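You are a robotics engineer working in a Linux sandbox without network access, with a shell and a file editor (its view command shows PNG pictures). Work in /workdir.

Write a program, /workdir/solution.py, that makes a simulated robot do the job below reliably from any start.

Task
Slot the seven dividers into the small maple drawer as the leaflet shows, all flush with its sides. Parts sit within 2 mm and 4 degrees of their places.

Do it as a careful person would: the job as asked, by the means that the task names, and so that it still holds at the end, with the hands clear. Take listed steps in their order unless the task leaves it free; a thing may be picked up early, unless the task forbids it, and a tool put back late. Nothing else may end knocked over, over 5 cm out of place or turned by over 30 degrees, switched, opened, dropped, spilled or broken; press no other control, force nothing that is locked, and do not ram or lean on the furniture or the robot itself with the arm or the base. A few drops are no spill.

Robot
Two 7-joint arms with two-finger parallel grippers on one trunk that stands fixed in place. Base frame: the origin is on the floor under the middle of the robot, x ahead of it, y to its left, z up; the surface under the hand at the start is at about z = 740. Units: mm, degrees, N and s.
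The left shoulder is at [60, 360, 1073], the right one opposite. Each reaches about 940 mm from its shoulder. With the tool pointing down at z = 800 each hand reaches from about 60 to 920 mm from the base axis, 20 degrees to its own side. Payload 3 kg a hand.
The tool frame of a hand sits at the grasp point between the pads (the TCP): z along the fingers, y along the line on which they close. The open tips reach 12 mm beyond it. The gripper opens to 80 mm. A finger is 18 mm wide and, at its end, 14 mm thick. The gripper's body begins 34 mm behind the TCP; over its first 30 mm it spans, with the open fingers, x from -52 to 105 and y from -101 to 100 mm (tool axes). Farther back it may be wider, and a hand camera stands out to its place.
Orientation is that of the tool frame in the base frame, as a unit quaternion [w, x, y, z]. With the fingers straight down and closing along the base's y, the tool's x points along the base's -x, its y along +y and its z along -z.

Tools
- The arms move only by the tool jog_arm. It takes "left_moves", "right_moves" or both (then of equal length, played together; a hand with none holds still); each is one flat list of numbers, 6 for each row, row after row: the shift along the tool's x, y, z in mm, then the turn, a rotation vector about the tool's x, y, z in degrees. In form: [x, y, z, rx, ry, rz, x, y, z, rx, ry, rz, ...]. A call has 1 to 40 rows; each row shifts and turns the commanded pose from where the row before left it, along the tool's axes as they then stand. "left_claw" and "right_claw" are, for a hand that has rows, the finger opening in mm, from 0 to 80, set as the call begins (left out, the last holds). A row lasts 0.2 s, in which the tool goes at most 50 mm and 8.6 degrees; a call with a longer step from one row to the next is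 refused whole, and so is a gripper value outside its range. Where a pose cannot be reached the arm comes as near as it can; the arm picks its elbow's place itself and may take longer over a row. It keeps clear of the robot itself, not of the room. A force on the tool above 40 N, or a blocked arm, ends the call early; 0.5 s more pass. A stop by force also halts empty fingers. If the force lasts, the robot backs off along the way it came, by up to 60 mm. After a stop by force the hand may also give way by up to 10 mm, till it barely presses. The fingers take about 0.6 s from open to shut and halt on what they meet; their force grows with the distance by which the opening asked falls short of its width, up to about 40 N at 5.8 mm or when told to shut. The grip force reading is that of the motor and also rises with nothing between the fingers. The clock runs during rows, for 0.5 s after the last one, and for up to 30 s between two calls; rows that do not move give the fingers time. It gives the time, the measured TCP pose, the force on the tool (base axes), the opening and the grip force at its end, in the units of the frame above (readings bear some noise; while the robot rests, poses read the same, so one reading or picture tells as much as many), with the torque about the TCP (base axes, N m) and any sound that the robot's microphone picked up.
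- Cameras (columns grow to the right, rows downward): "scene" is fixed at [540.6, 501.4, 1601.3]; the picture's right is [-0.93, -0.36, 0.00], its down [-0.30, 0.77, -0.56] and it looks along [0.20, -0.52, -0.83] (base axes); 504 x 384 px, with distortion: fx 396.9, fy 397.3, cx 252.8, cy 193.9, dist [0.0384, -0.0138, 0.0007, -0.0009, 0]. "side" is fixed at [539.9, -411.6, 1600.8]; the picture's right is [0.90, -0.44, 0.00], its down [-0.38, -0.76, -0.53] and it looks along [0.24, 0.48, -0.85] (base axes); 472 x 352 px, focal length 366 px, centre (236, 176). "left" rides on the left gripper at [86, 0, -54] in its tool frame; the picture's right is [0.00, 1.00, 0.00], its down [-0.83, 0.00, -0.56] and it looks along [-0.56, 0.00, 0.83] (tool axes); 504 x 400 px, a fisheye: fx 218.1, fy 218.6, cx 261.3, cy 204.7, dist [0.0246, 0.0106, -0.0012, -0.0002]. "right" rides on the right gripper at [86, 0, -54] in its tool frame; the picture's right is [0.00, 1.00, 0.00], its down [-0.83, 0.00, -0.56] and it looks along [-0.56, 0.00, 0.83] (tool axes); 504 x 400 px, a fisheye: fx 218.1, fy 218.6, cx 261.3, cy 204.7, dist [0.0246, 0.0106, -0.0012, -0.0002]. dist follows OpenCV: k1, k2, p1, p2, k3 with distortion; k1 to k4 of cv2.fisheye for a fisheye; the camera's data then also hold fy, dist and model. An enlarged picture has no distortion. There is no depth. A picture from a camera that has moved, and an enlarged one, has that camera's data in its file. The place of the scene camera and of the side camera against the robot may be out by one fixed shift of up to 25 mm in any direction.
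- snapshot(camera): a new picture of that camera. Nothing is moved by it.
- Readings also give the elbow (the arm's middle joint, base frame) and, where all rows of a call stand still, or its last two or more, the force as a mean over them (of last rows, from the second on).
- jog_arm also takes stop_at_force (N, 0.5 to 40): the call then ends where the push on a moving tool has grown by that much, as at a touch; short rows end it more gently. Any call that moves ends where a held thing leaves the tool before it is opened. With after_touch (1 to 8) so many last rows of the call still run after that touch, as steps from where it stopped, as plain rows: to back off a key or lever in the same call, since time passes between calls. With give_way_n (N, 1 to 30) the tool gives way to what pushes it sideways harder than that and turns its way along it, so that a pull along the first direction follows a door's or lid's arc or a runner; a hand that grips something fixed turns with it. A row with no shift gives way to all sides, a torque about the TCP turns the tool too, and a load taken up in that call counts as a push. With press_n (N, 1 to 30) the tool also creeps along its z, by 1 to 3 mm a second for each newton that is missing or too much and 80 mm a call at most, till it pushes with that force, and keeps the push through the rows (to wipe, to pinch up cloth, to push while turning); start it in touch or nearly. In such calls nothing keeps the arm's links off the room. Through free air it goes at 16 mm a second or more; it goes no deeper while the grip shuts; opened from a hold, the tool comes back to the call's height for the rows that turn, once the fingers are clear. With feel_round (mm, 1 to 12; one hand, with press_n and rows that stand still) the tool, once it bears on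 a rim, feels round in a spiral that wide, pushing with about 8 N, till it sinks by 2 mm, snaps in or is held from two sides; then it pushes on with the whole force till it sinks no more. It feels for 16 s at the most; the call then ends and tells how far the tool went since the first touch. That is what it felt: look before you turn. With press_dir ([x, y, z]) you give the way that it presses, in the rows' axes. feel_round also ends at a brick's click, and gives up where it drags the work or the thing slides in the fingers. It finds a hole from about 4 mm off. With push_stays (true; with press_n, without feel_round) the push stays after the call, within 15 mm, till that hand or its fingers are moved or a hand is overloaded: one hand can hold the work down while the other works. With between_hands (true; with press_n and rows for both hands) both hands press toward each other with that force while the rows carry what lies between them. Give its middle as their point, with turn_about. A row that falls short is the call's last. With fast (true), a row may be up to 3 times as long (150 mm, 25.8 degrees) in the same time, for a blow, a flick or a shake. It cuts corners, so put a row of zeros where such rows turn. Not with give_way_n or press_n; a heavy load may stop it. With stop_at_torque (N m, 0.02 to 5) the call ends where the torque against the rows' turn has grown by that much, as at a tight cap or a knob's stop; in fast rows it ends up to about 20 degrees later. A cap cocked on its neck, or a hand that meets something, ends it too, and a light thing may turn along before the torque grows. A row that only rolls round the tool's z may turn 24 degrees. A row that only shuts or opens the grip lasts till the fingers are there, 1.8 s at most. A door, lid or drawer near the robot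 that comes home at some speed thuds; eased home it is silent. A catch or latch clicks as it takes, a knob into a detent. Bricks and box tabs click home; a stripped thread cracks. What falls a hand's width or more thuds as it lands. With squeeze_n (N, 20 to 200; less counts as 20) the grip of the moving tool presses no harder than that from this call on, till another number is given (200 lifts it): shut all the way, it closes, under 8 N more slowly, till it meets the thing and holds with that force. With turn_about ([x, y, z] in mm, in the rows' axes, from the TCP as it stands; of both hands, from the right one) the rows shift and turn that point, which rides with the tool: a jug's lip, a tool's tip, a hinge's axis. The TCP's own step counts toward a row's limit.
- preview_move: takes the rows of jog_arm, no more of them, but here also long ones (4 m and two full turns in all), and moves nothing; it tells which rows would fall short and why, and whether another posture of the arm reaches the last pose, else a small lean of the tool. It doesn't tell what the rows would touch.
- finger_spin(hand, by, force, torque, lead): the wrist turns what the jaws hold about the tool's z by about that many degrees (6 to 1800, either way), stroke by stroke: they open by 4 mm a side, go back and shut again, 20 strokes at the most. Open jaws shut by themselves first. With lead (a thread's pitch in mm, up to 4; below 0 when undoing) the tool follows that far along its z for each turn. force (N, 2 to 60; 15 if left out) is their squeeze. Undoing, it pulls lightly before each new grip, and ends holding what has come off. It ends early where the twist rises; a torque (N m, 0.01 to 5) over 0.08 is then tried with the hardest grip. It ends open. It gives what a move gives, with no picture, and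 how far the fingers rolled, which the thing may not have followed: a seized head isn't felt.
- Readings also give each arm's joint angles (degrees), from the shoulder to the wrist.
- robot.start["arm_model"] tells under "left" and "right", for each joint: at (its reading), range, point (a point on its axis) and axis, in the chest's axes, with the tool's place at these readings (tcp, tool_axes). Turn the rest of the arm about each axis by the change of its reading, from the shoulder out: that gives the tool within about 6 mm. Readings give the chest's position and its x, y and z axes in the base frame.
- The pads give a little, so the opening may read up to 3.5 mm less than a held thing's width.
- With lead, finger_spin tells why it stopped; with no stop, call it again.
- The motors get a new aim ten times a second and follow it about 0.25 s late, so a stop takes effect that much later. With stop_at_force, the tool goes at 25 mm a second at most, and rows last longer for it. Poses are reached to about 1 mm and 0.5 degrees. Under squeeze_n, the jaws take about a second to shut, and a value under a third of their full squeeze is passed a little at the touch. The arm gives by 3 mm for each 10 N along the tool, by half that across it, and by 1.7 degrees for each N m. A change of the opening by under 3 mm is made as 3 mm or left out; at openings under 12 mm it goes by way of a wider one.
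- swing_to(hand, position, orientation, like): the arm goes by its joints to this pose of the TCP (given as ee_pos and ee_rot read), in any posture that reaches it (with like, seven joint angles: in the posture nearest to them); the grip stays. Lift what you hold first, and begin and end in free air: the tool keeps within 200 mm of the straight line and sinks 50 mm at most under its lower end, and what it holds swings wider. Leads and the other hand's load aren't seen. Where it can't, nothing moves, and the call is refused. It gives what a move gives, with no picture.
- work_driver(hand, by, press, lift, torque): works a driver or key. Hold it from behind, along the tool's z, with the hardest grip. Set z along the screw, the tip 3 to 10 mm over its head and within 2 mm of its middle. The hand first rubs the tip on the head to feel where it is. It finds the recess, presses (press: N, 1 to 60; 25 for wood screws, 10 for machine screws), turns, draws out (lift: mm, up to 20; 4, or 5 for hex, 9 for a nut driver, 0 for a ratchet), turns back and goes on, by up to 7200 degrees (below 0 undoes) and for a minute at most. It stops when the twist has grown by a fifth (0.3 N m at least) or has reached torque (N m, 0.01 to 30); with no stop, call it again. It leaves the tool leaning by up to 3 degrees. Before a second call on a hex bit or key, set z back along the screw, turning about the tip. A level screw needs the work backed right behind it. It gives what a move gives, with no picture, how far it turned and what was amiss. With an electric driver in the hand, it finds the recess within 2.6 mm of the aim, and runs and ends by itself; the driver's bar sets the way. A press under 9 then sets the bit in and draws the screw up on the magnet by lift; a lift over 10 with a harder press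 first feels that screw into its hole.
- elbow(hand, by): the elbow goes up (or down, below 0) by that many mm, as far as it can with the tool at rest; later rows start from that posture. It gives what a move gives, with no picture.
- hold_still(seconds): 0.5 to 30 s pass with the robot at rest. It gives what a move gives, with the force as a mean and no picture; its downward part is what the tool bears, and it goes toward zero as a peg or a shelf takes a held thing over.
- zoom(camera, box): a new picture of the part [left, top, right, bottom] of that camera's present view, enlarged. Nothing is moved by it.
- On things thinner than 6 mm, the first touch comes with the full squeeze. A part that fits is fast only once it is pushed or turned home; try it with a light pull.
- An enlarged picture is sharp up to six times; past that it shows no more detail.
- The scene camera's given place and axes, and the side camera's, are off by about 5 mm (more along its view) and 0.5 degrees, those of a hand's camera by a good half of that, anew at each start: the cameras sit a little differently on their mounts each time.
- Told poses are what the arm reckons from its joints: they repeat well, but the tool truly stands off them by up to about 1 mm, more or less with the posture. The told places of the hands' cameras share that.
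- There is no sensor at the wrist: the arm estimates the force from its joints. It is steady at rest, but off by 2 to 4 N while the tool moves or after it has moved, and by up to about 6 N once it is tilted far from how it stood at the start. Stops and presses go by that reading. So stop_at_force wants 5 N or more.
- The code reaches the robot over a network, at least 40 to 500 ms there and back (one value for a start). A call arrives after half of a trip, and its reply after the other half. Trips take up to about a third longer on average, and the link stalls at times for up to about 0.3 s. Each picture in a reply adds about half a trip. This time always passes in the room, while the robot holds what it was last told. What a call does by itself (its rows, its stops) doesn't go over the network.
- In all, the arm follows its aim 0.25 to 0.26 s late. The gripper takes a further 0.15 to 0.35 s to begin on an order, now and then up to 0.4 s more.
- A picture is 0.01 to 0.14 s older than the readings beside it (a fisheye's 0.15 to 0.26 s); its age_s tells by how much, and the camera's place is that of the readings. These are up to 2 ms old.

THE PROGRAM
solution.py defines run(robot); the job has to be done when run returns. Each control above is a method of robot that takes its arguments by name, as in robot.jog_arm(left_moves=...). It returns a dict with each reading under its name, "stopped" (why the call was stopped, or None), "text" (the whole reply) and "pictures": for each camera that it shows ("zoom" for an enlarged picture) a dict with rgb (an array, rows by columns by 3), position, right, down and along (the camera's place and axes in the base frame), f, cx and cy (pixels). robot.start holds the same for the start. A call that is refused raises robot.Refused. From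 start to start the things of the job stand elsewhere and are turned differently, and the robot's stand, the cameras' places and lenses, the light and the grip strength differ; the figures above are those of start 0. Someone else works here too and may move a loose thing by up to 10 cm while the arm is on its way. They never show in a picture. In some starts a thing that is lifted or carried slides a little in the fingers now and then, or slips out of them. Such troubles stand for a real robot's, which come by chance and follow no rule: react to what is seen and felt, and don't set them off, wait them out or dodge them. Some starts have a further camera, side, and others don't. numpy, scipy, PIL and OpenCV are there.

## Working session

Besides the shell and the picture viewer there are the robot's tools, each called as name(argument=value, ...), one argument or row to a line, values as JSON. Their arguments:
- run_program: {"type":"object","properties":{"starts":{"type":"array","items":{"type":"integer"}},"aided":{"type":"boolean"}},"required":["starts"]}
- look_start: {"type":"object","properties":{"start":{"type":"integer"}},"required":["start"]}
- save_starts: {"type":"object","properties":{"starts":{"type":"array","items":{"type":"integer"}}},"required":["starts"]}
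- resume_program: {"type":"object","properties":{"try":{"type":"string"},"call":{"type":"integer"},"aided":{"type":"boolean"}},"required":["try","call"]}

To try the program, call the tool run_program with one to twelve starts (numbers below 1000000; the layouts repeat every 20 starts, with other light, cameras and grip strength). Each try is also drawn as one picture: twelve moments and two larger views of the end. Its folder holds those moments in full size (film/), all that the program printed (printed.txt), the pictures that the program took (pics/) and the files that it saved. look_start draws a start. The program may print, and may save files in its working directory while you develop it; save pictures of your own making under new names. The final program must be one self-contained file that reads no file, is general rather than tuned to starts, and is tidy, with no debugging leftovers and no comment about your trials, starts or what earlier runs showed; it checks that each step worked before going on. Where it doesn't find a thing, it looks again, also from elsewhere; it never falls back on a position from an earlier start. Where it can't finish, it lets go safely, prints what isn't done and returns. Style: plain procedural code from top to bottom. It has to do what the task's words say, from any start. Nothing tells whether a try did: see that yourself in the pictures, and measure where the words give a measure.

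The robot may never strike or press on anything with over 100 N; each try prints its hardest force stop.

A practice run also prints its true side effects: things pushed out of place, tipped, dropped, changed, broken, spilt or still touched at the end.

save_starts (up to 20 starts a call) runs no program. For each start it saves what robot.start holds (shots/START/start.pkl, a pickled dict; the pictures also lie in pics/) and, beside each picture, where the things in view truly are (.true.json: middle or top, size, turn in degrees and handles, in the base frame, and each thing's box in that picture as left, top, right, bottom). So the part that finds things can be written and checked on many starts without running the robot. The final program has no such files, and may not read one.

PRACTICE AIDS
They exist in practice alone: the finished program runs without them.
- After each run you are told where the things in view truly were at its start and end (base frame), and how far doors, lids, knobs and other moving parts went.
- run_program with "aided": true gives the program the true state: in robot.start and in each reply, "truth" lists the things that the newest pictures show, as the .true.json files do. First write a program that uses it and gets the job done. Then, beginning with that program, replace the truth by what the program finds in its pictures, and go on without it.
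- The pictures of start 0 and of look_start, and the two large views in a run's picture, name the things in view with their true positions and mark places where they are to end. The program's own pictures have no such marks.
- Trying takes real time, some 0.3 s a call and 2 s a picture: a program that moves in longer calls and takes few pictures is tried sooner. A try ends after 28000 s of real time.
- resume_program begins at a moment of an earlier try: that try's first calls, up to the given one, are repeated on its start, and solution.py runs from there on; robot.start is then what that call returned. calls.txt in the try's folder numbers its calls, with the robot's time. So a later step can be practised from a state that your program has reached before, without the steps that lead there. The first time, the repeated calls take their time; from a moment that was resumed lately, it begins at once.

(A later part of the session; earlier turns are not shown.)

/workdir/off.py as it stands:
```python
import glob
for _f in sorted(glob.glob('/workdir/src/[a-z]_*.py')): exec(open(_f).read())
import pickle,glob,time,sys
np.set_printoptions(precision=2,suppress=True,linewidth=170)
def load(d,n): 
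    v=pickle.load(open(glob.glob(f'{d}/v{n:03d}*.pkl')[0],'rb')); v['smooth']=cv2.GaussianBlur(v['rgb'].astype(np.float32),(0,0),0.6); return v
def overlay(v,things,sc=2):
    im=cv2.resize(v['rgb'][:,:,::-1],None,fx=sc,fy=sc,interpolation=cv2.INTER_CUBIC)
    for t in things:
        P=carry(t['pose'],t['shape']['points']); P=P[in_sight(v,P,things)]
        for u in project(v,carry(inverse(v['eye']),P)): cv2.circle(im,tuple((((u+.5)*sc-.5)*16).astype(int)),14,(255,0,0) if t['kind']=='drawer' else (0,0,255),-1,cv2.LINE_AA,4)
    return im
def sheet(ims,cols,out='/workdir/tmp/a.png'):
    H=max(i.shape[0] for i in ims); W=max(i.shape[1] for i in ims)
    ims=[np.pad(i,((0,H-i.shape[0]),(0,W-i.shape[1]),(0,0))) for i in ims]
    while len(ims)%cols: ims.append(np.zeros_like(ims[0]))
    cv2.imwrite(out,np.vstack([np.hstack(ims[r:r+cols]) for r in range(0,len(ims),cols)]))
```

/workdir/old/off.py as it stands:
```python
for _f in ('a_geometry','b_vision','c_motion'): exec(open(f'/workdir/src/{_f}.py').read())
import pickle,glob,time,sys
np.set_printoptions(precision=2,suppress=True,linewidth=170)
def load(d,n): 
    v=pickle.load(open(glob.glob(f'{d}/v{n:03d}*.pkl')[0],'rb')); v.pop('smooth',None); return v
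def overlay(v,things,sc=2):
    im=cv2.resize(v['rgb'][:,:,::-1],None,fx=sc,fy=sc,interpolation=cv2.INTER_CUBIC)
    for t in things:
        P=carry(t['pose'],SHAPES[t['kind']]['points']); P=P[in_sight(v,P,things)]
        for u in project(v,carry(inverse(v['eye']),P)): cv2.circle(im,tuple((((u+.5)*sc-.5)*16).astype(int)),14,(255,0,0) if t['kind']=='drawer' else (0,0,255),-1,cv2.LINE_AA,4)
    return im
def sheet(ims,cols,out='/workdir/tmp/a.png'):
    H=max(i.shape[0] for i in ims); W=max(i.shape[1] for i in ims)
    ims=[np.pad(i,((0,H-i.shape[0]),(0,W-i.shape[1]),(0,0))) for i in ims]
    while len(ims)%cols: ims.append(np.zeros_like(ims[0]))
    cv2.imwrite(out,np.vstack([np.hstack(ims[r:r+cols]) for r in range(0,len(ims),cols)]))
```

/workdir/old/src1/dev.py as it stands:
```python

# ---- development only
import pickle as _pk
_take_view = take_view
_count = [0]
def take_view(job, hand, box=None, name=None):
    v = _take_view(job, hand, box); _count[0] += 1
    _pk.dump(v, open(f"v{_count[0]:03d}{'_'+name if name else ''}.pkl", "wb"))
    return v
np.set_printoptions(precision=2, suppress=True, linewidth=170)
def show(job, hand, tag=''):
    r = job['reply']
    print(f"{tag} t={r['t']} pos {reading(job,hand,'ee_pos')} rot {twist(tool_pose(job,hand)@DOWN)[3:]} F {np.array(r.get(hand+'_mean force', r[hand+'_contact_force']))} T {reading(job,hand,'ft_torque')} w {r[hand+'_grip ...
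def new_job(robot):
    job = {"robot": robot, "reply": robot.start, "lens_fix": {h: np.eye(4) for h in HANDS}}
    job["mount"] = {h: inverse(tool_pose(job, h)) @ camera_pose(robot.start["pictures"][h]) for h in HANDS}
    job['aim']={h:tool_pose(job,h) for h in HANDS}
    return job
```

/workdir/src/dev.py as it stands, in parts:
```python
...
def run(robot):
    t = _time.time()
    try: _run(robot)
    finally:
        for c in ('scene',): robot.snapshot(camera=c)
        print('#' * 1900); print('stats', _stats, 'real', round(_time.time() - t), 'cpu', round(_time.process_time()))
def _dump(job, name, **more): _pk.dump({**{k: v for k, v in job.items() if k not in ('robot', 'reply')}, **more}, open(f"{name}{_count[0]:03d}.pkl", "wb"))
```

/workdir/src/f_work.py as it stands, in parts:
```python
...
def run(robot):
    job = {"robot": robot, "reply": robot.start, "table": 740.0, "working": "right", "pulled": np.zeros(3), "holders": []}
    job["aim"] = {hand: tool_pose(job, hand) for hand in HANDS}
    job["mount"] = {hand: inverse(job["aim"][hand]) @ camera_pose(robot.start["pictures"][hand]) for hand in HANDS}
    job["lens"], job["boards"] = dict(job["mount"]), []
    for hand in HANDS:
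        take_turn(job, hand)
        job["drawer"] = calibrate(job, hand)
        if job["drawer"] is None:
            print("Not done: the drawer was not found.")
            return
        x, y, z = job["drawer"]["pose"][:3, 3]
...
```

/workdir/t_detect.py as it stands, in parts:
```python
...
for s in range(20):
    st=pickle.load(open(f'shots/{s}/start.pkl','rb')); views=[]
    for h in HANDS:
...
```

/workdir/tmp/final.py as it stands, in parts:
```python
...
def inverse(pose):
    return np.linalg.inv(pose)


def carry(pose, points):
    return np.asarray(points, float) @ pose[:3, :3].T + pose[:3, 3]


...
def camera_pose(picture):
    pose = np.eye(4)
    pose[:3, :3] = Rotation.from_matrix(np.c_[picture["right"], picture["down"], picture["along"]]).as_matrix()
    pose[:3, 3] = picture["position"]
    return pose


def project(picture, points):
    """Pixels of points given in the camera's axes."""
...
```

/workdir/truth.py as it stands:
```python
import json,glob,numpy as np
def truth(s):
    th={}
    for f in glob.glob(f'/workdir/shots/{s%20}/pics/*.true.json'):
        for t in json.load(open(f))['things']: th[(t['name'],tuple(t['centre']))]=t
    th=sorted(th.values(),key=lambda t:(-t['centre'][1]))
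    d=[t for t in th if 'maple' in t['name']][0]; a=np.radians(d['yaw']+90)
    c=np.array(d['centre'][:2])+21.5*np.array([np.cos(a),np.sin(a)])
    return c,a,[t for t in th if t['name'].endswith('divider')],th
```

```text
truly, at the start (base frame, mm): small maple drawer middle [737.0, 89.0, 782.0], turned -94.0 degrees; cross divider middle [728.0, 318.0, 773.0], turned 1.0 degrees; long divider middle [727.0, 373.0, 773.0], turned 1.0 degrees; long divider middle [745.0, -165.0, 773.0], turned 0.0 degrees; cross divider middle [745.0, -110.0, 773.0], turned 0.0 degrees; short divider middle [666.0, 427.0, 773.0], turned 1.0 degrees; short divider middle [685.0, -220.0, 773.0], turned 0.0 degrees; short divider middle [805.0, -220.0, 773.0], turned 0.0 degrees; left divider board middle [727.0, 373.0, 751.0], turned -89.0 degrees; right divider board middle [745.0, -165.0, 751.0], turned -90.0 degrees
truly, at the end (base frame, mm): small maple drawer middle [722.0, 89.0, 782.0], turned -94.0 degrees; cross divider middle [794.0, 84.0, 775.0], turned -94.0 degrees; long divider middle [746.0, 132.0, 775.0], turned -4.0 degrees; long divider middle [740.0, 42.0, 775.0], turned -4.0 degrees; cross divider middle [692.0, 91.0, 775.0], turned 86.0 degrees; short divider middle [749.0, 170.0, 775.0], turned -94.0 degrees; short divider middle [831.0, 82.0, 775.0], turned -4.0 degrees; short divider middle [738.0, 5.0, 775.0], turned 86.0 degrees; left divider board middle [727.0, 373.0, 751.0], turned -89.0 degrees
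  5.89 -0.68  0.01] m 0.94 s 1.05 | drawer 0.75/678 d [-0.16  0.56 -0.18 -0.11] | miss [-0.1  0.5 -2.  -0.3  0.   0.2]
   v97 t=448.2 right seen drawer 0.82/992 d [-0.03 -0.31 -0.13  0.15] at [578.76  97.48 802.16  -3.54]
== shove left (-192, 0, 14, 0) [165.44  -9.02  -0.  ]
   v99 t=457.9 left seen drawer 0.70/921 d [ 1.32 -0.31  0.5  -0.13] at [580.06  97.09 802.66  -3.67]
   v100 t=473.5 left seen drawer 0.76/1116 d [-2.01 -1.44  0.23 -0.36] at [743.4   86.79 802.89  -4.03]
   shoved True [-14.09  -0.63   0.  ] [743.4   86.79 802.89  -4.03]
##########################################################################################################################################################################################################################################################################################################################################################################################################################################################################################################################################################################################################################################################################################################################################################################################################################################################################################################################################################################################################################################################################################################################################################################################################################################################################################################################################################################################################################################################################################################################################################################################################################################################################################################################################################################################################################################################################################################################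##################################################
stats {'enter': 7, 'entered': 7} real 647 cpu 35

start 27: the program ran to its end; ended at 450 s after 237 calls; force stops 0; side effects: none; picture: runs/012_start27/film.png
truly, at the start (base frame, mm): small maple drawer middle [681.0, 166.0, 782.0], turned -94.0 degrees; cross divider middle [695.0, 360.0, 773.0], turned 0.0 degrees; long divider middle [695.0, 415.0, 773.0], turned 0.0 degrees; long divider middle [696.0, -115.0, 773.0], turned -3.0 degrees; cross divider middle [699.0, -61.0, 773.0], turned -3.0 degrees; short divider middle [635.0, 470.0, 773.0], turned 0.0 degrees; short divider middle [634.0, -167.0, 773.0], turned -3.0 degrees; short divider middle [754.0, -173.0, 773.0], turned -3.0 degrees; left divider board middle [695.0, 415.0, 751.0], turned -90.0 degrees; right divider board middle [696.0, -115.0, 751.0], turned -93.0 degrees
truly, at the end (base frame, mm): small maple drawer middle [666.0, 165.0, 782.0], turned -94.0 degrees; cross divider middle [738.0, 160.0, 775.0], turned -94.0 degrees; long divider middle [690.0, 208.0, 775.0], turned -4.0 degrees; long divider middle [684.0, 119.0, 775.0], turned -4.0 degrees; cross divider middle [636.0, 167.0, 775.0], turned -94.0 degrees; short divider middle [776.0, 157.0, 775.0], turned -4.0 degrees; short divider middle [693.0, 246.0, 775.0], turned -94.0 degrees; short divider middle [681.0, 81.0, 775.0], turned 86.0 degrees; left divider board middle [695.0, 415.0, 751.0], turned -90.0 degrees
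    5.43 -0.52  0.06] m 0.98 s 1.35 | drawer 0.78/674 d [-0.12  0.09 -0.2  -0.  ] | miss [-0.6  0.  -2.  -0.   0.  -0.1]
   v99 t=432.5 left seen drawer 0.79/1052 d [ 0.14 -0.08 -0.19  0.04] at [648.44 165.76 802.88  -3.92]
== shove left (-192, 0, 14, 0) [40.96 -1.98 -0.  ]
   v101 t=436.9 left seen drawer 0.66/969 d [ 0.52 -0.22  0.42 -0.11] at [648.94 165.5  803.3   -4.03]
   v102 t=447.0 left seen drawer 0.67/1101 d [-2.27 -1.01  0.11 -0.36] at [687.58 162.62 803.42  -4.39]
   shoved True [-14.3   -0.33   0.  ] [687.58 162.62 803.42  -4.39]
##########################################################################################################################################################################################################################################################################################################################################################################################################################################################################################################################################################################################################################################################################################################################################################################################################################################################################################################################################################################################################################################################################################################################################################################################################################################################################################################################################################################################################################################################################################################################################################################################################################################################################################################################################################################################################################################################################################################################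##################################################
stats {'enter': 7, 'entered': 7} real 640 cpu 37

start 28: the program ran to its end; ended at 474 s after 231 calls; force stops 0; side effects: div cross2 is still touched; picture: runs/012_start28/film.png
truly, at the start (base frame, mm): small maple drawer middle [751.0, -41.0, 782.0], turned -177.0 degrees; cross divider middle [795.0, 160.0, 773.0], turned 0.0 degrees; long divider middle [795.0, 215.0, 773.0], turned 0.0 degrees; long divider middle [781.0, -307.0, 773.0], turned 0.0 degrees; cross divider middle [782.0, -252.0, 773.0], turned 0.0 degrees; short divider middle [735.0, 270.0, 773.0], turned 0.0 degrees; short divider middle [721.0, -361.0, 773.0], turned 0.0 degrees; short divider middle [841.0, -362.0, 773.0], turned 0.0 degrees; left divider board middle [795.0, 215.0, 751.0], turned -90.0 degrees; right divider board middle [781.0, -307.0, 751.0], turned -90.0 degrees
truly, at the end (base frame, mm): small maple drawer middle [641.0, -47.0, 782.0], turned -179.0 degrees; cross divider middle [641.0, -120.0, 775.0], turned 1.0 degrees; long divider middle [686.0, -68.0, 775.0], turned -89.0 degrees; long divider middle [596.0, -70.0, 775.0], turned -89.0 degrees; cross divider middle [638.0, -20.0, 863.0], turned 1.0 degrees; short divider middle [735.0, 270.0, 773.0], turned 0.0 degrees; short divider middle [721.0, -361.0, 773.0], turned -1.0 degrees; short divider middle [840.0, -363.0, 773.0], turned -1.0 degrees; left divider board middle [795.0, 215.0, 751.0], turned -90.0 degrees; right divider board middle [781.0, -307.0, 751.0], turned -91.0 degrees; drawer leaflet middle [1067.0, -6.0, 873.0], turned -90.0 degrees
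rawer 0.80/1028 d [0.05 0.12 0.07 0.02] | miss [-1.7 -0.6 -0.6  0.2 -0.3 -0.2]
   !! entry failed cross down 10
!! LOST True [635.7  -23.6  898.6   -0.73] seat [640.56 -17.33 802.22   0.15] width: 8.4
right_grip_force: 39.0
right_joint angles: [46.4, 28.0, -15.9, 113.8, 6.8, 22.6, 27.4]
right_elbow: [227.1, -217.0, 1315.1]
right joints allow a turn about the tool's z of: [120.0, -280.0]
chest position: [-0.0, -0.1, 1072.9]
chest axes: [[1.0, 0.0, 0.0], [0.0, 1.0, 0.0], [0.0, 0.0, 1.0]]
Not done: cross down
################################################################################################################################################################################################################################################################################################################################################################################################################################################################################################################################################################################################################################################################################################################################################################################################################################################################################################################################################################################################################################################################################################################################################################################################################################################################################################################################################################################################################################################################################################################################################################################################################################################################################################################################################################################################################################################################################################################################################################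############
stats {'enter': 14, 'entered': 3, 'lost': [('cross down', 473.9, 97)]} real 680 cpu 67

start 29: the program ran to its end; ended at 109 s after 49 calls; force stops 0; side effects: none; picture: runs/012_start29/film.png
truly, at the start (base frame, mm): small maple drawer middle [688.0, 45.0, 782.0], turned -98.0 degrees; cross divider middle [694.0, 264.0, 773.0], turned 0.0 degrees; long divider middle [693.0, 319.0, 773.0], turned 0.0 degrees; long divider middle [693.0, -220.0, 773.0], turned 2.0 degrees; cross divider middle [691.0, -165.0, 773.0], turned 2.0 degrees; short divider middle [633.0, 374.0, 773.0], turned 0.0 degrees; short divider middle [635.0, -277.0, 773.0], turned 2.0 degrees; short divider middle [755.0, -273.0, 773.0], turned 2.0 degrees; right divider board middle [693.0, -220.0, 751.0], turned -88.0 degrees; left divider board middle [693.0, 319.0, 751.0], turned -90.0 degrees
truly, at the end (base frame, mm): small maple drawer middle [688.0, 45.0, 782.0], turned -98.0 degrees; cross divider middle [719.0, 54.0, 782.0], turned -80.0 degrees; long divider middle [693.0, 319.0, 773.0], turned 0.0 degrees; long divider middle [693.0, -220.0, 773.0], turned 2.0 degrees; cross divider middle [691.0, -165.0, 773.0], turned 2.0 degrees; short divider middle [633.0, 374.0, 773.0], turned 0.0 degrees; short divider middle [635.0, -277.0, 773.0], turned 2.0 degrees; short divider middle [755.0, -273.0, 773.0], turned 2.0 degrees; left divider board middle [693.0, 319.0, 751.0], turned -90.0 degrees; right divider board middle [693.0, -220.0, 751.0], turned -88.0 degrees
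2 -0.01] | miss [ 0.  0.  0.  0. -0. -0.]
!! LOST False [753.7   42.6  908.6  -95.67] seat [759.6   35.07 802.68  81.75] ow: [4.1, -368.1, 1394.9]
left joints allow a turn about the tool's z of: [160.0, -200.0]
chest position: [0.1, -0.0, 1073.1]
chest axes: [[1.0, -0.0001, 0.0], [0.0001, 1.0, 0.0], [0.0, 0.0, 1.0]]
stopped in row 19 (left hand): the held thing left the tool; the commanded pose is now the measured one
   seated? 0.10432330827067669 1064 [ 0.21  0.13  0.43 -0.01 -0.25  0.02]
Not done: cross up
#############################################################################################################################################################################################################################################################################################################################################################################################################################################################################################################################################################################################################################################################################################################################################################################################################################################################################################################################################################################################################################################################################################################################################################################################################################################################################################################################################################################################################################################################################################################################################################################################################################################################################################################################################################################################################################################################################################################################################################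###############
stats {'enter': 0, 'entered': 0, 'lost': [('cross up', 84.2, 106)]} real 121 cpu 15

start 30: the program ran to its end; ended at 289 s after 138 calls; force stops 0; side effects: none; picture: runs/012_start30/film.png
truly, at the start (base frame, mm): small maple drawer middle [757.0, 58.0, 782.0], turned -90.0 degrees; cross divider middle [736.0, 254.0, 773.0], turned 4.0 degrees; long divider middle [733.0, 309.0, 773.0], turned 4.0 degrees; long divider middle [725.0, -187.0, 773.0], turned 0.0 degrees; cross divider middle [726.0, -132.0, 773.0], turned 0.0 degrees; short divider middle [669.0, 360.0, 773.0], turned 4.0 degrees; short divider middle [665.0, -242.0, 773.0], turned 0.0 degrees; short divider middle [785.0, -243.0, 773.0], turned 0.0 degrees; left divider board middle [733.0, 309.0, 751.0], turned -86.0 degrees; right divider board middle [725.0, -187.0, 751.0], turned -90.0 degrees
truly, at the end (base frame, mm): small maple drawer middle [583.0, 57.0, 782.0], turned -90.0 degrees; cross divider middle [655.0, 57.0, 775.0], turned -90.0 degrees; long divider middle [604.0, 103.0, 775.0], turned 0.0 degrees; long divider middle [604.0, 12.0, 775.0], turned 0.0 degrees; cross divider middle [726.0, -133.0, 773.0], turned 0.0 degrees; short divider middle [669.0, 360.0, 773.0], turned 4.0 degrees; short divider middle [665.0, -242.0, 773.0], turned 0.0 degrees; short divider middle [785.0, -243.0, 773.0], turned 0.0 degrees; left divider board middle [733.0, 309.0, 751.0], turned -86.0 degrees
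] | miss [ 0.  0.  0. -0.  0. -0.]
!! LOST False [ 725.8  -131.4   903.2    -0.11] seat [553.    57.87 802.59  89.9 ] , -292.1, 1272.1]
right joints allow a turn about the tool's z of: [120.0, -250.0]
chest position: [-0.1, 0.1, 1073.1]
chest axes: [[1.0, 0.0001, 0.0001], [-0.0001, 1.0, 0.0], [-0.0001, 0.0, 1.0]]
stopped in row 4 (right hand): the held thing left the tool; the commanded pose is now the measured one
   seated? 0.1746641074856046 521 [-0.24 -0.13 -0.19  0.   -0.11  0.02]
Not done: cross down
################################################################################################################################################################################################################################################################################################################################################################################################################################################################################################################################################################################################################################################################################################################################################################################################################################################################################################################################################################################################################################################################################################################################################################################################################################################################################################################################################################################################################################################################################################################################################################################################################################################################################################################################################################################################################################################################################################################################################################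############
stats {'enter': 3, 'entered': 3, 'lost': [('cross down', 264.9, 101)]} real 361 cpu 26

start 32: the program ran to its end; ended at 254 s after 124 calls; force stops 0; side effects: none; picture: runs/012_start32/film.png
truly, at the start (base frame, mm): small maple drawer middle [689.0, 85.0, 782.0], turned 94.0 degrees; cross divider middle [696.0, 315.0, 773.0], turned 6.0 degrees; long divider middle [691.0, 370.0, 773.0], turned 6.0 degrees; long divider middle [695.0, -165.0, 773.0], turned 0.0 degrees; cross divider middle [695.0, -110.0, 773.0], turned 0.0 degrees; short divider middle [625.0, 418.0, 773.0], turned 6.0 degrees; short divider middle [635.0, -220.0, 773.0], turned 0.0 degrees; short divider middle [755.0, -220.0, 773.0], turned 0.0 degrees; right divider board middle [695.0, -165.0, 751.0], turned -90.0 degrees; left divider board middle [691.0, 370.0, 751.0], turned -84.0 degrees
truly, at the end (base frame, mm): small maple drawer middle [689.0, 86.0, 782.0], turned 94.0 degrees; cross divider middle [617.0, 81.0, 775.0], turned -86.0 degrees; long divider middle [690.0, 369.0, 773.0], turned 6.0 degrees; long divider middle [671.0, 40.0, 775.0], turned -176.0 degrees; cross divider middle [695.0, -110.0, 773.0], turned 0.0 degrees; short divider middle [625.0, 418.0, 773.0], turned 6.0 degrees; short divider middle [635.0, -220.0, 773.0], turned 0.0 degrees; short divider middle [755.0, -220.0, 773.0], turned 0.0 degrees; left divider board middle [691.0, 370.0, 751.0], turned -84.0 degrees
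 -0.73 -0.  ] | miss [ 0.  0.  0. -0.  0. -0.]
!! LOST False [690.   370.6  895.9    6.19] seat [ 665.65  129.02  803.81 -176.09] .7, 1391.9]
left joints allow a turn about the tool's z of: [250.0, -140.0]
chest position: [-0.4, -0.1, 1072.9]
chest axes: [[1.0, -0.0001, 0.0003], [0.0001, 1.0, 0.0002], [-0.0003, -0.0002, 1.0]]
stopped in row 4 (left hand): the held thing left the tool; the commanded pose is now the measured one
   seated? 0.06890756302521009 595 [ 0.11  0.    0.3  -0.   -0.18  0.  ]
Not done: long
#########################################################################################################################################################################################################################################################################################################################################################################################################################################################################################################################################################################################################################################################################################################################################################################################################################################################################################################################################################################################################################################################################################################################################################################################################################################################################################################################################################################################################################################################################################################################################################################################################################################################################################################################################################################################################################################################################################################################################################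###################
stats {'enter': 2, 'entered': 2, 'lost': [('long', 233.1, 92)]} real 299 cpu 34
```

```bash
cd /workdir; sed -i "s/'#' \* 1900/'#' * 2600/" src/dev.py; grep -A14 "cross down', (0, 55" runs/012_start28/printed.txt | cut -c1-200; for s in 20 21 22 23 24 25 26 27 28 29 30 32; do echo "-- $s"; grep '!!' runs/012_start$s/printed.txt | grep -v 'board.*searched.*MOVED' | grep -v 'entry failed cross down' | cut -c1-175 | head -8; done; ls runs/012_start29 runs/012_start30 | grep L0
```

```text
== t=296.4 right ('cross down', (0, 55, 0)) -> (-51.0, 0, 90) turn 0 pull 0 cpu 39
   v61 t=302.2 right seen board 0.86/316 d [ 0.92  0.22 -0.19 -0.03] at [ 781.01 -307.01  799.47   -1.15]
   v62 standing cross down 0.92/223 [ 0.08  0.15  0.37  0.3  -0.    0.03]
   taken 8.6 38.9 [ 0.18  0.    5.67  0.   -0.06  0.  ]
   H v64 t=315.0 x 5.7 y [ 2.  -0.5] z [17.2 26.4] F [ 0.5 -0.2 -2. ] | grip [ 3.44  0.58 -4.5  -0.21 -0.43] m 0.85 s 0.49 !! SLID | drawer 0.82/1281 d [-0.98  0.27  0.02  0.01] | miss [-0.2  0.3  0.1
   H v66 t=318.9 x 0.1 y [ 0.4 -0.1] z [25.4 34.1] F [ 0.2 -0.4 -1.2] | grip [ 1.54  0.54 -6.24 -0.12 -0.47] m 0.92 s 0.59 !! SLID | drawer 0.81/1345 d [ 0.14 -0.05 -0.07 -0.02] | miss [ 0.2  0.   0.4
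     v68 t=326.9 x 1.5 y [-0.5 -1.9] z [-2.4  3.2] F [ 3.8 -0.   1.4] | grip [ 1.51  0.51 -6.21  0.51 -0.66] m 0.85 s 0.74 | drawer 0.85/1171 d [-0.12  0.04  0.29  0.01] | miss [-1.4 -0.7 -1.2  0.1  0
   !! entry failed cross down 0
   H v70 t=331.8 x 1.7 y [ 0.9 -0. ] z [28.4 35.8] F [-0.2 -0.8 -1.8] | grip [ 1.54  0.54 -6.19  0.52 -0.61] m 0.91 s 0.82 | drawer 0.81/1342 d [-0.12 -0.09 -0.1  -0.03] | miss [ 0.1  0.3  0.  -0.2  0
     v72 t=339.9 x 1.7 y [-0.4 -1.3] z [-2.5  3.6] F [3.8 0.2 0.9] | grip [ 1.56  0.51 -6.17  1.03 -0.7 ] m 0.86 s 0.73 | drawer 0.83/1158 d [-0.07  0.28  0.18  0.03] | miss [-1.7 -0.5 -1.3  0.2  0.1 
     v74 t=346.3 x 1.0 y [-0.8  0.4] z [-2.3 -9.9] F [ 2.5 -0.8  1.1] | grip [ 1.73  0.52 -6.1   2.63 -0.46] m 0.88 s 0.61 | drawer 0.83/1127 d [ 0.25 -1.76 -0.09  0.02] | miss [-0.8 -0.5 -0.7 -0.1  0
   !! entry failed cross down 1
   H v76 t=351.4 x 2.8 y [ 0.6 -0.1] z [27.7 35.9] F [ 0.2  0.3 -1.9] | grip [ 1.71  0.54 -6.1   2.74 -0.51] m 0.94 s 0.76 | drawer 0.83/1307 d [-0.02 -0.1   0.    0.01] | miss [-0.6  0.3  0.1  0.1  0
     v78 t=359.5 x 1.1 y [-0.8  0.2] z [-1.8  2.2] F [ 3.5 -0.   2.4] | grip [ 1.77  0.53 -6.06  3.72 -0.6 ] m 0.89 s 0.69 | drawer 0.85/1147 d [0.1  0.26 0.12 0.01] | miss [-1.6 -0.5 -0.7 -0.2  0.2 -
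   !! entry failed cross down 2
-- 20
-- 21
   H v40 t=184.1 x 4.0 y [1.3 1.1] z [19.3 29.3] F [ 0.7 -1.5 -1. ] | grip [-0.19  0.81  1.19 -0.55  0.04] m 0.84 s 0.79 !! SLID | drawer 0.84/1032 d [-0.93 -0.19  3.55 -0.07]
   H v66 t=291.7 x 1.6 y [-0.2  0.1] z [31.8 39.3] F [ 1.4 -1.8 -1.7] | grip [-0.33  0.33  6.57  0.44 -0.07] m 0.94 s 0.82 !! SLID | drawer 0.76/1167 d [ 0.58  0.18 -2.75  0.0
   H v78 t=341.9 x 3.4 y [-1.1 -1.2] z [16.1 23.4] F [ 1.5  0.6 -1.8] | grip [-0.34  0.78 -3.49  0.73  0.05] m 0.87 s 0.73 !! SLID | drawer 0.83/1159 d [-0.4  -0.6   2.75 -0.0
-- 22
   H v78 t=353.5 x 1.5 y [ 0.1 -0.2] z [28.8 36.1] F [-3.3 -0.9  2.2] | grip [-0.29  0.69  6.78  0.49  0.2 ] m 0.95 s 0.74 !! SLID | drawer 0.82/1182 d [ 0.   -0.49  0.24  0.0
-- 23
   v13 t=73.0 left seen drawer 0.83/879 searched d [-58.63  -2.47   0.72   1.16] at [696.46  65.88 803.16  -0.15] !! MOVED
   H v43 t=218.3 x 1.3 y [0.3 0.8] z [24.2 31.5] F [-0.7 -2.7  1. ] | grip [-0.16  0.9   1.21  0.24  0.11] m 0.89 s 0.72 !! SLID | drawer 0.77/1047 d [-0.32  0.29 -0.44  0.14]
   H v55 t=271.5 x 3.3 y [1.  0.2] z [25.3 34.7] F [-1.3  0.5  1.5] | grip [0.53 0.86 3.57 0.26 0.02] m 0.90 s 0.60 !! SLID | drawer 0.75/1323 d [-0.4  -0.22  0.12 -0.01] | mi
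   H v79 t=383.8 x 2.0 y [-0.1 -0.5] z [25.2 32.4] F [-1.6  0.8  0.6] | grip [0.37 0.86 2.16 0.51 0.07] m 0.89 s 0.81 !! SLID | drawer 0.82/1207 d [-0.67  0.27 -0.13  0.09] | 
   H v91 t=432.3 x 2.0 y [-1.2 -1.4] z [25.9 32.3] F [-0.4  0.3  0.3] | grip [-0.38  0.86  2.68 -0.87  0.08] m 0.97 s 0.99 !! SLID | drawer 0.69/1232 d [ 0.64 -0.13  0.22  0.0
-- 24
   H v64 t=292.1 x 3.0 y [ 0.4 -0.2] z [27.4 35.2] F [-2.5  0.2  0.1] | grip [ 1.4  -0.06  4.86  0.7  -0.23] m 0.88 s 0.87 !! SLID | drawer 0.78/1163 d [-0.47  0.22 -0.22  0.0
-- 25
   H v52 t=226.3 x 2.1 y [ 0.7 -0.6] z [29.6 35.1] F [-1.1 -0.9 -1.7] | grip [0.24 0.97 5.79 0.54 0.  ] m 0.88 s 0.63 !! SLID | drawer 0.74/1310 d [-0.38 -0.28  0.18  0.04] | 
-- 26
   H v78 t=372.9 x 3.0 y [0.8 0.7] z [28.6 36.6] F [-0.   0.5 -1.5] | grip [ 0.42  0.7   5.58 -0.31  0.19] m 0.89 s 0.78 !! SLID | drawer 0.87/1140 d [-0.57 -0.39 -0.68  0.04]
-- 27
   H v66 t=304.3 x 0.8 y [1.3 2.2] z [21.5 24.3] F [-0.6 -1.1 -0.2] | grip [ 4.94  0.06 -3.04  3.9   0.  ] m 0.91 s 0.81 !! SLID | drawer 0.78/1145 d [-0.32  0.48 -0.33  0.03]
-- 28
   H v64 t=315.0 x 5.7 y [ 2.  -0.5] z [17.2 26.4] F [ 0.5 -0.2 -2. ] | grip [ 3.44  0.58 -4.5  -0.21 -0.43] m 0.85 s 0.49 !! SLID | drawer 0.82/1281 d [-0.98  0.27  0.02  0.0
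   H v66 t=318.9 x 0.1 y [ 0.4 -0.1] z [25.4 34.1] F [ 0.2 -0.4 -1.2] | grip [ 1.54  0.54 -6.24 -0.12 -0.47] m 0.92 s 0.59 !! SLID | drawer 0.81/1345 d [ 0.14 -0.05 -0.07 -0.0
   H v102 t=436.1 x 2.2 y [1.3 1.1] z [23.7 31.8] F [ 0.5  0.3 -0.8] | grip [  1.36   0.58 -10.18  11.89  -0.55] m 0.89 s 0.64 !! SLID | drawer 0.82/1174 d [-0.02 -0.13 -0.1  
!! LOST True [635.7  -23.6  898.6   -0.73] seat [640.56 -17.33 802.22   0.15] width: 8.4
-- 29
   !! t=84.2 left stopped in row 19 (left hand): the held thing left the tool; the commanded pose is now the measured one F [ 0.6 -1.1 -0.2] w 0.0 at [753.7  42.6 908.6]
   !! travel short left [755.47  36.21 883.23 -98.24] [  7.01  -0.47 -25.26   0.25   0.2   -2.56] 767
   H v14 t=84.2 !! FAIL x 218.6 y [213.8 -18.6] z [-56.7 -56.4] F [-1.  -0.8 -0.2] | None | board 0.83/422 d [-0.22  0.08  0.32 -0.01] | miss [ 0.  0.  0.  0. -0. -0.]
!! LOST False [753.7   42.6  908.6  -95.67] seat [759.6   35.07 802.68  81.75] ow: [4.1, -368.1, 1394.9]
-- 30
   !! t=264.9 right stopped in row 4 (right hand): the held thing left the tool; the commanded pose is now the measured one F [-0.2  0.1 -0.6] w 0.0 at [ 725.8 -131.4  903.2]
   !! travel short right [548.72  58.36 883.46  89.9 ] [ 188.67 -179.01  -10.62   -2.12    5.37   89.86] 643
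   H v52 t=264.9 !! FAIL x -189.5 y [ -55.8 -290.8] z [-57.7 -57.4] F [ 0.1  0.2 -0.6] | None | board 0.84/315 d [-0.06  0.   -0.49  0.05] | miss [ 0.  0.  0. -0.  0. -0.]
!! LOST False [ 725.8  -131.4   903.2    -0.11] seat [553.    57.87 802.59  89.9 ] , -292.1, 1272.1]
-- 32
   !! t=233.1 left stopped in row 4 (left hand): the held thing left the tool; the commanded pose is now the measured one F [ 0.1  0.1 -1.1] w 0.0 at [690.  370.6 895.9]
   !! travel short left [ 665.23  133.28  884.69 -176.09] [  40.53 -233.09  -32.97    3.38   -7.69  177.62] 646
   H v48 t=233.1 !! FAIL x -41.5 y [-235.  -244.6] z [-57.9 -57.9] F [-0.1 -0.1 -1.1] | None | board 0.84/288 d [-0.09  0.07 -0.73 -0.  ] | miss [ 0.  0.  0. -0.  0. -0.]
!! LOST False [690.   370.6  895.9    6.19] seat [ 665.65  129.02  803.81 -176.09] .7, 1391.9]
L014.pkl
L052.pkl
```

```bash
cd /workdir && ls runs/012_start29/*.pkl | tail -7 | tr '\n' ' '; python - <<'E'
from off import *
ims=[load('runs/012_start28',n)['rgb'][:,:,::-1] for n in (52,54,55)]
import glob
for s in (29,):
    f=sorted(glob.glob(f'runs/012_start{s}/v*.pkl'))[-5:]
    ims+=[pickle.load(open(x,'rb'))['rgb'][:,:,::-1] for x in f]
ims.append(cv2.imread(sorted(glob.glob('runs/012_start28/film/*.png'))[-1]))
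sheet([cv2.resize(i,None,fx=500/i.shape[1],fy=500/i.shape[1]) for i in ims],3)
E
```

```text
runs/012_start29/v013.pkl runs/012_start29/v014.pkl runs/012_start29/v015.pkl runs/012_start29/v016.pkl runs/012_start29/v017.pkl runs/012_start29/v018.pkl runs/012_start29/v019.pkl 
```

View /workdir/tmp/a.png

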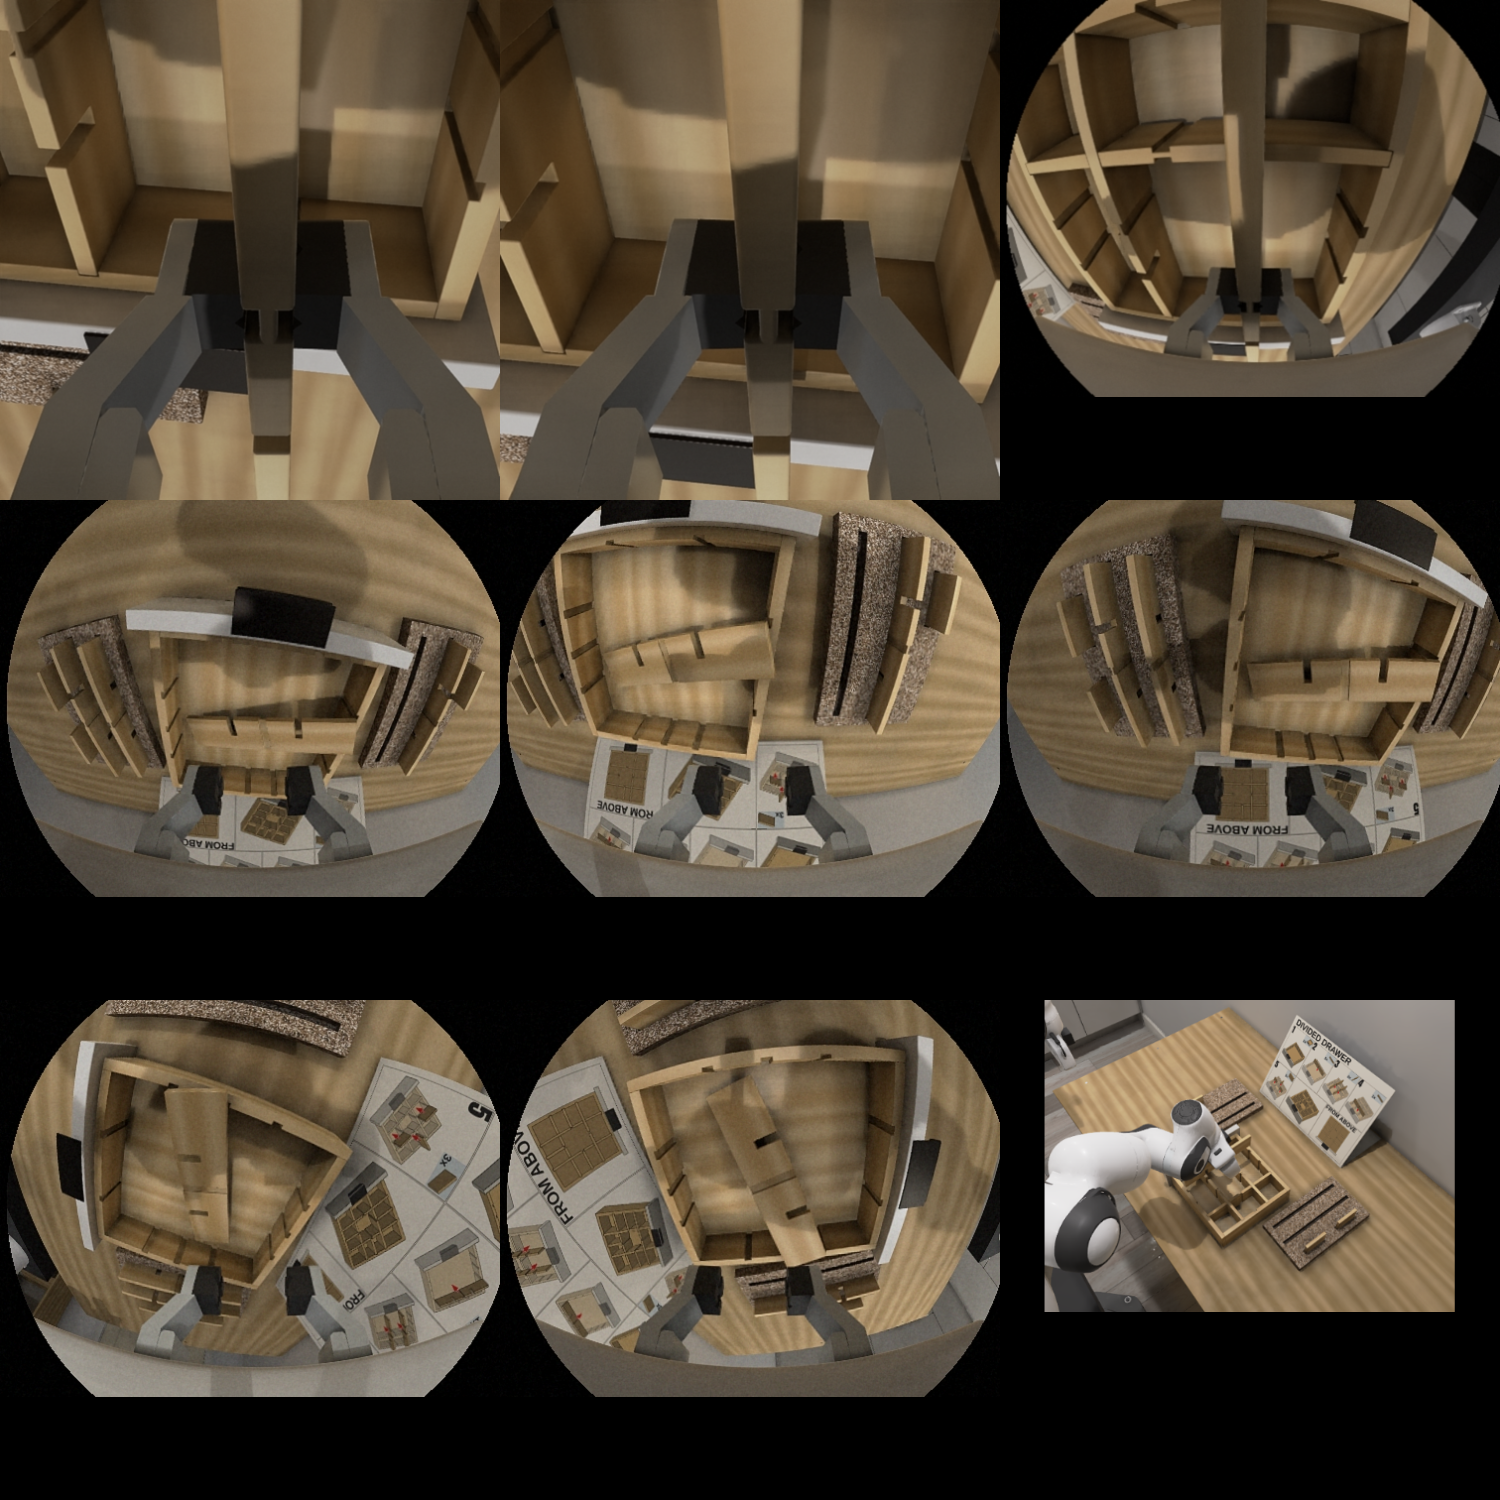

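```bash
cd /workdir && cat > t_table.py <<'E'
from off import *
from truth import truth
ims=[]
for s in range(20):
    st=pickle.load(open(f'shots/{s}/start.pkl','rb')); p=st['pictures']['scene']
    xs=np.arange(1300,100,-4.); ys=np.arange(800,-800,-4.)
    P=np.stack(np.meshgrid(xs,ys,[740.],indexing='ij'),-1)[:,:,0]
    u=project(dict(p,model=None),carry(inverse(camera_pose(p)),P)).astype(np.float32)
    im=cv2.remap(np.ascontiguousarray(p['rgb'][:,:,::-1]),u[...,0],u[...,1],cv2.INTER_LINEAR)
    c,a,dv,th=truth(s)
    for t in th:
        if 'board' in t['name']:
            sd=1 if 'left' in t['name'] else -1
            for dx in (-125,125): 
                q=(t['centre'][0]+dx,t['centre'][1]+sd*135); cv2.circle(im,(int((800-q[1])/4),int((1300-q[0])/4)),3,(0,0,255),-1)
    cv2.line(im,(0,int(900/4)),(400,int(900/4)),(255,0,0),1)
    cv2.putText(im,str(s),(4,16),0,.6,(0,255,0),2); ims.append(im)
sheet(ims,5); print(hasattr(cv2,'createLineSegmentDetector'),cv2.__version__)
for s in range(20):
    c,a,dv,th=truth(s)
    for t in th:
        if 'leaf' in t['name']: print(s,np.array(t['centre'][:2])-c,t['size'],t['yaw'])
print({t['name'] for s in range(20) for t in truth(s)[3]})
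E
python t_table.py
```

```text
True 4.12.0
16 [268.62 -41.25] [420.0, 193.0, 265.0] -89.0
18 [246.5  -15.38] [420.0, 193.0, 265.0] -90.0
19 [248.5   10.62] [420.0, 193.0, 265.0] -90.0
{'short divider', 'long divider', 'left divider board', 'cross divider', 'small maple drawer', 'drawer leaflet', 'right divider board'}
```

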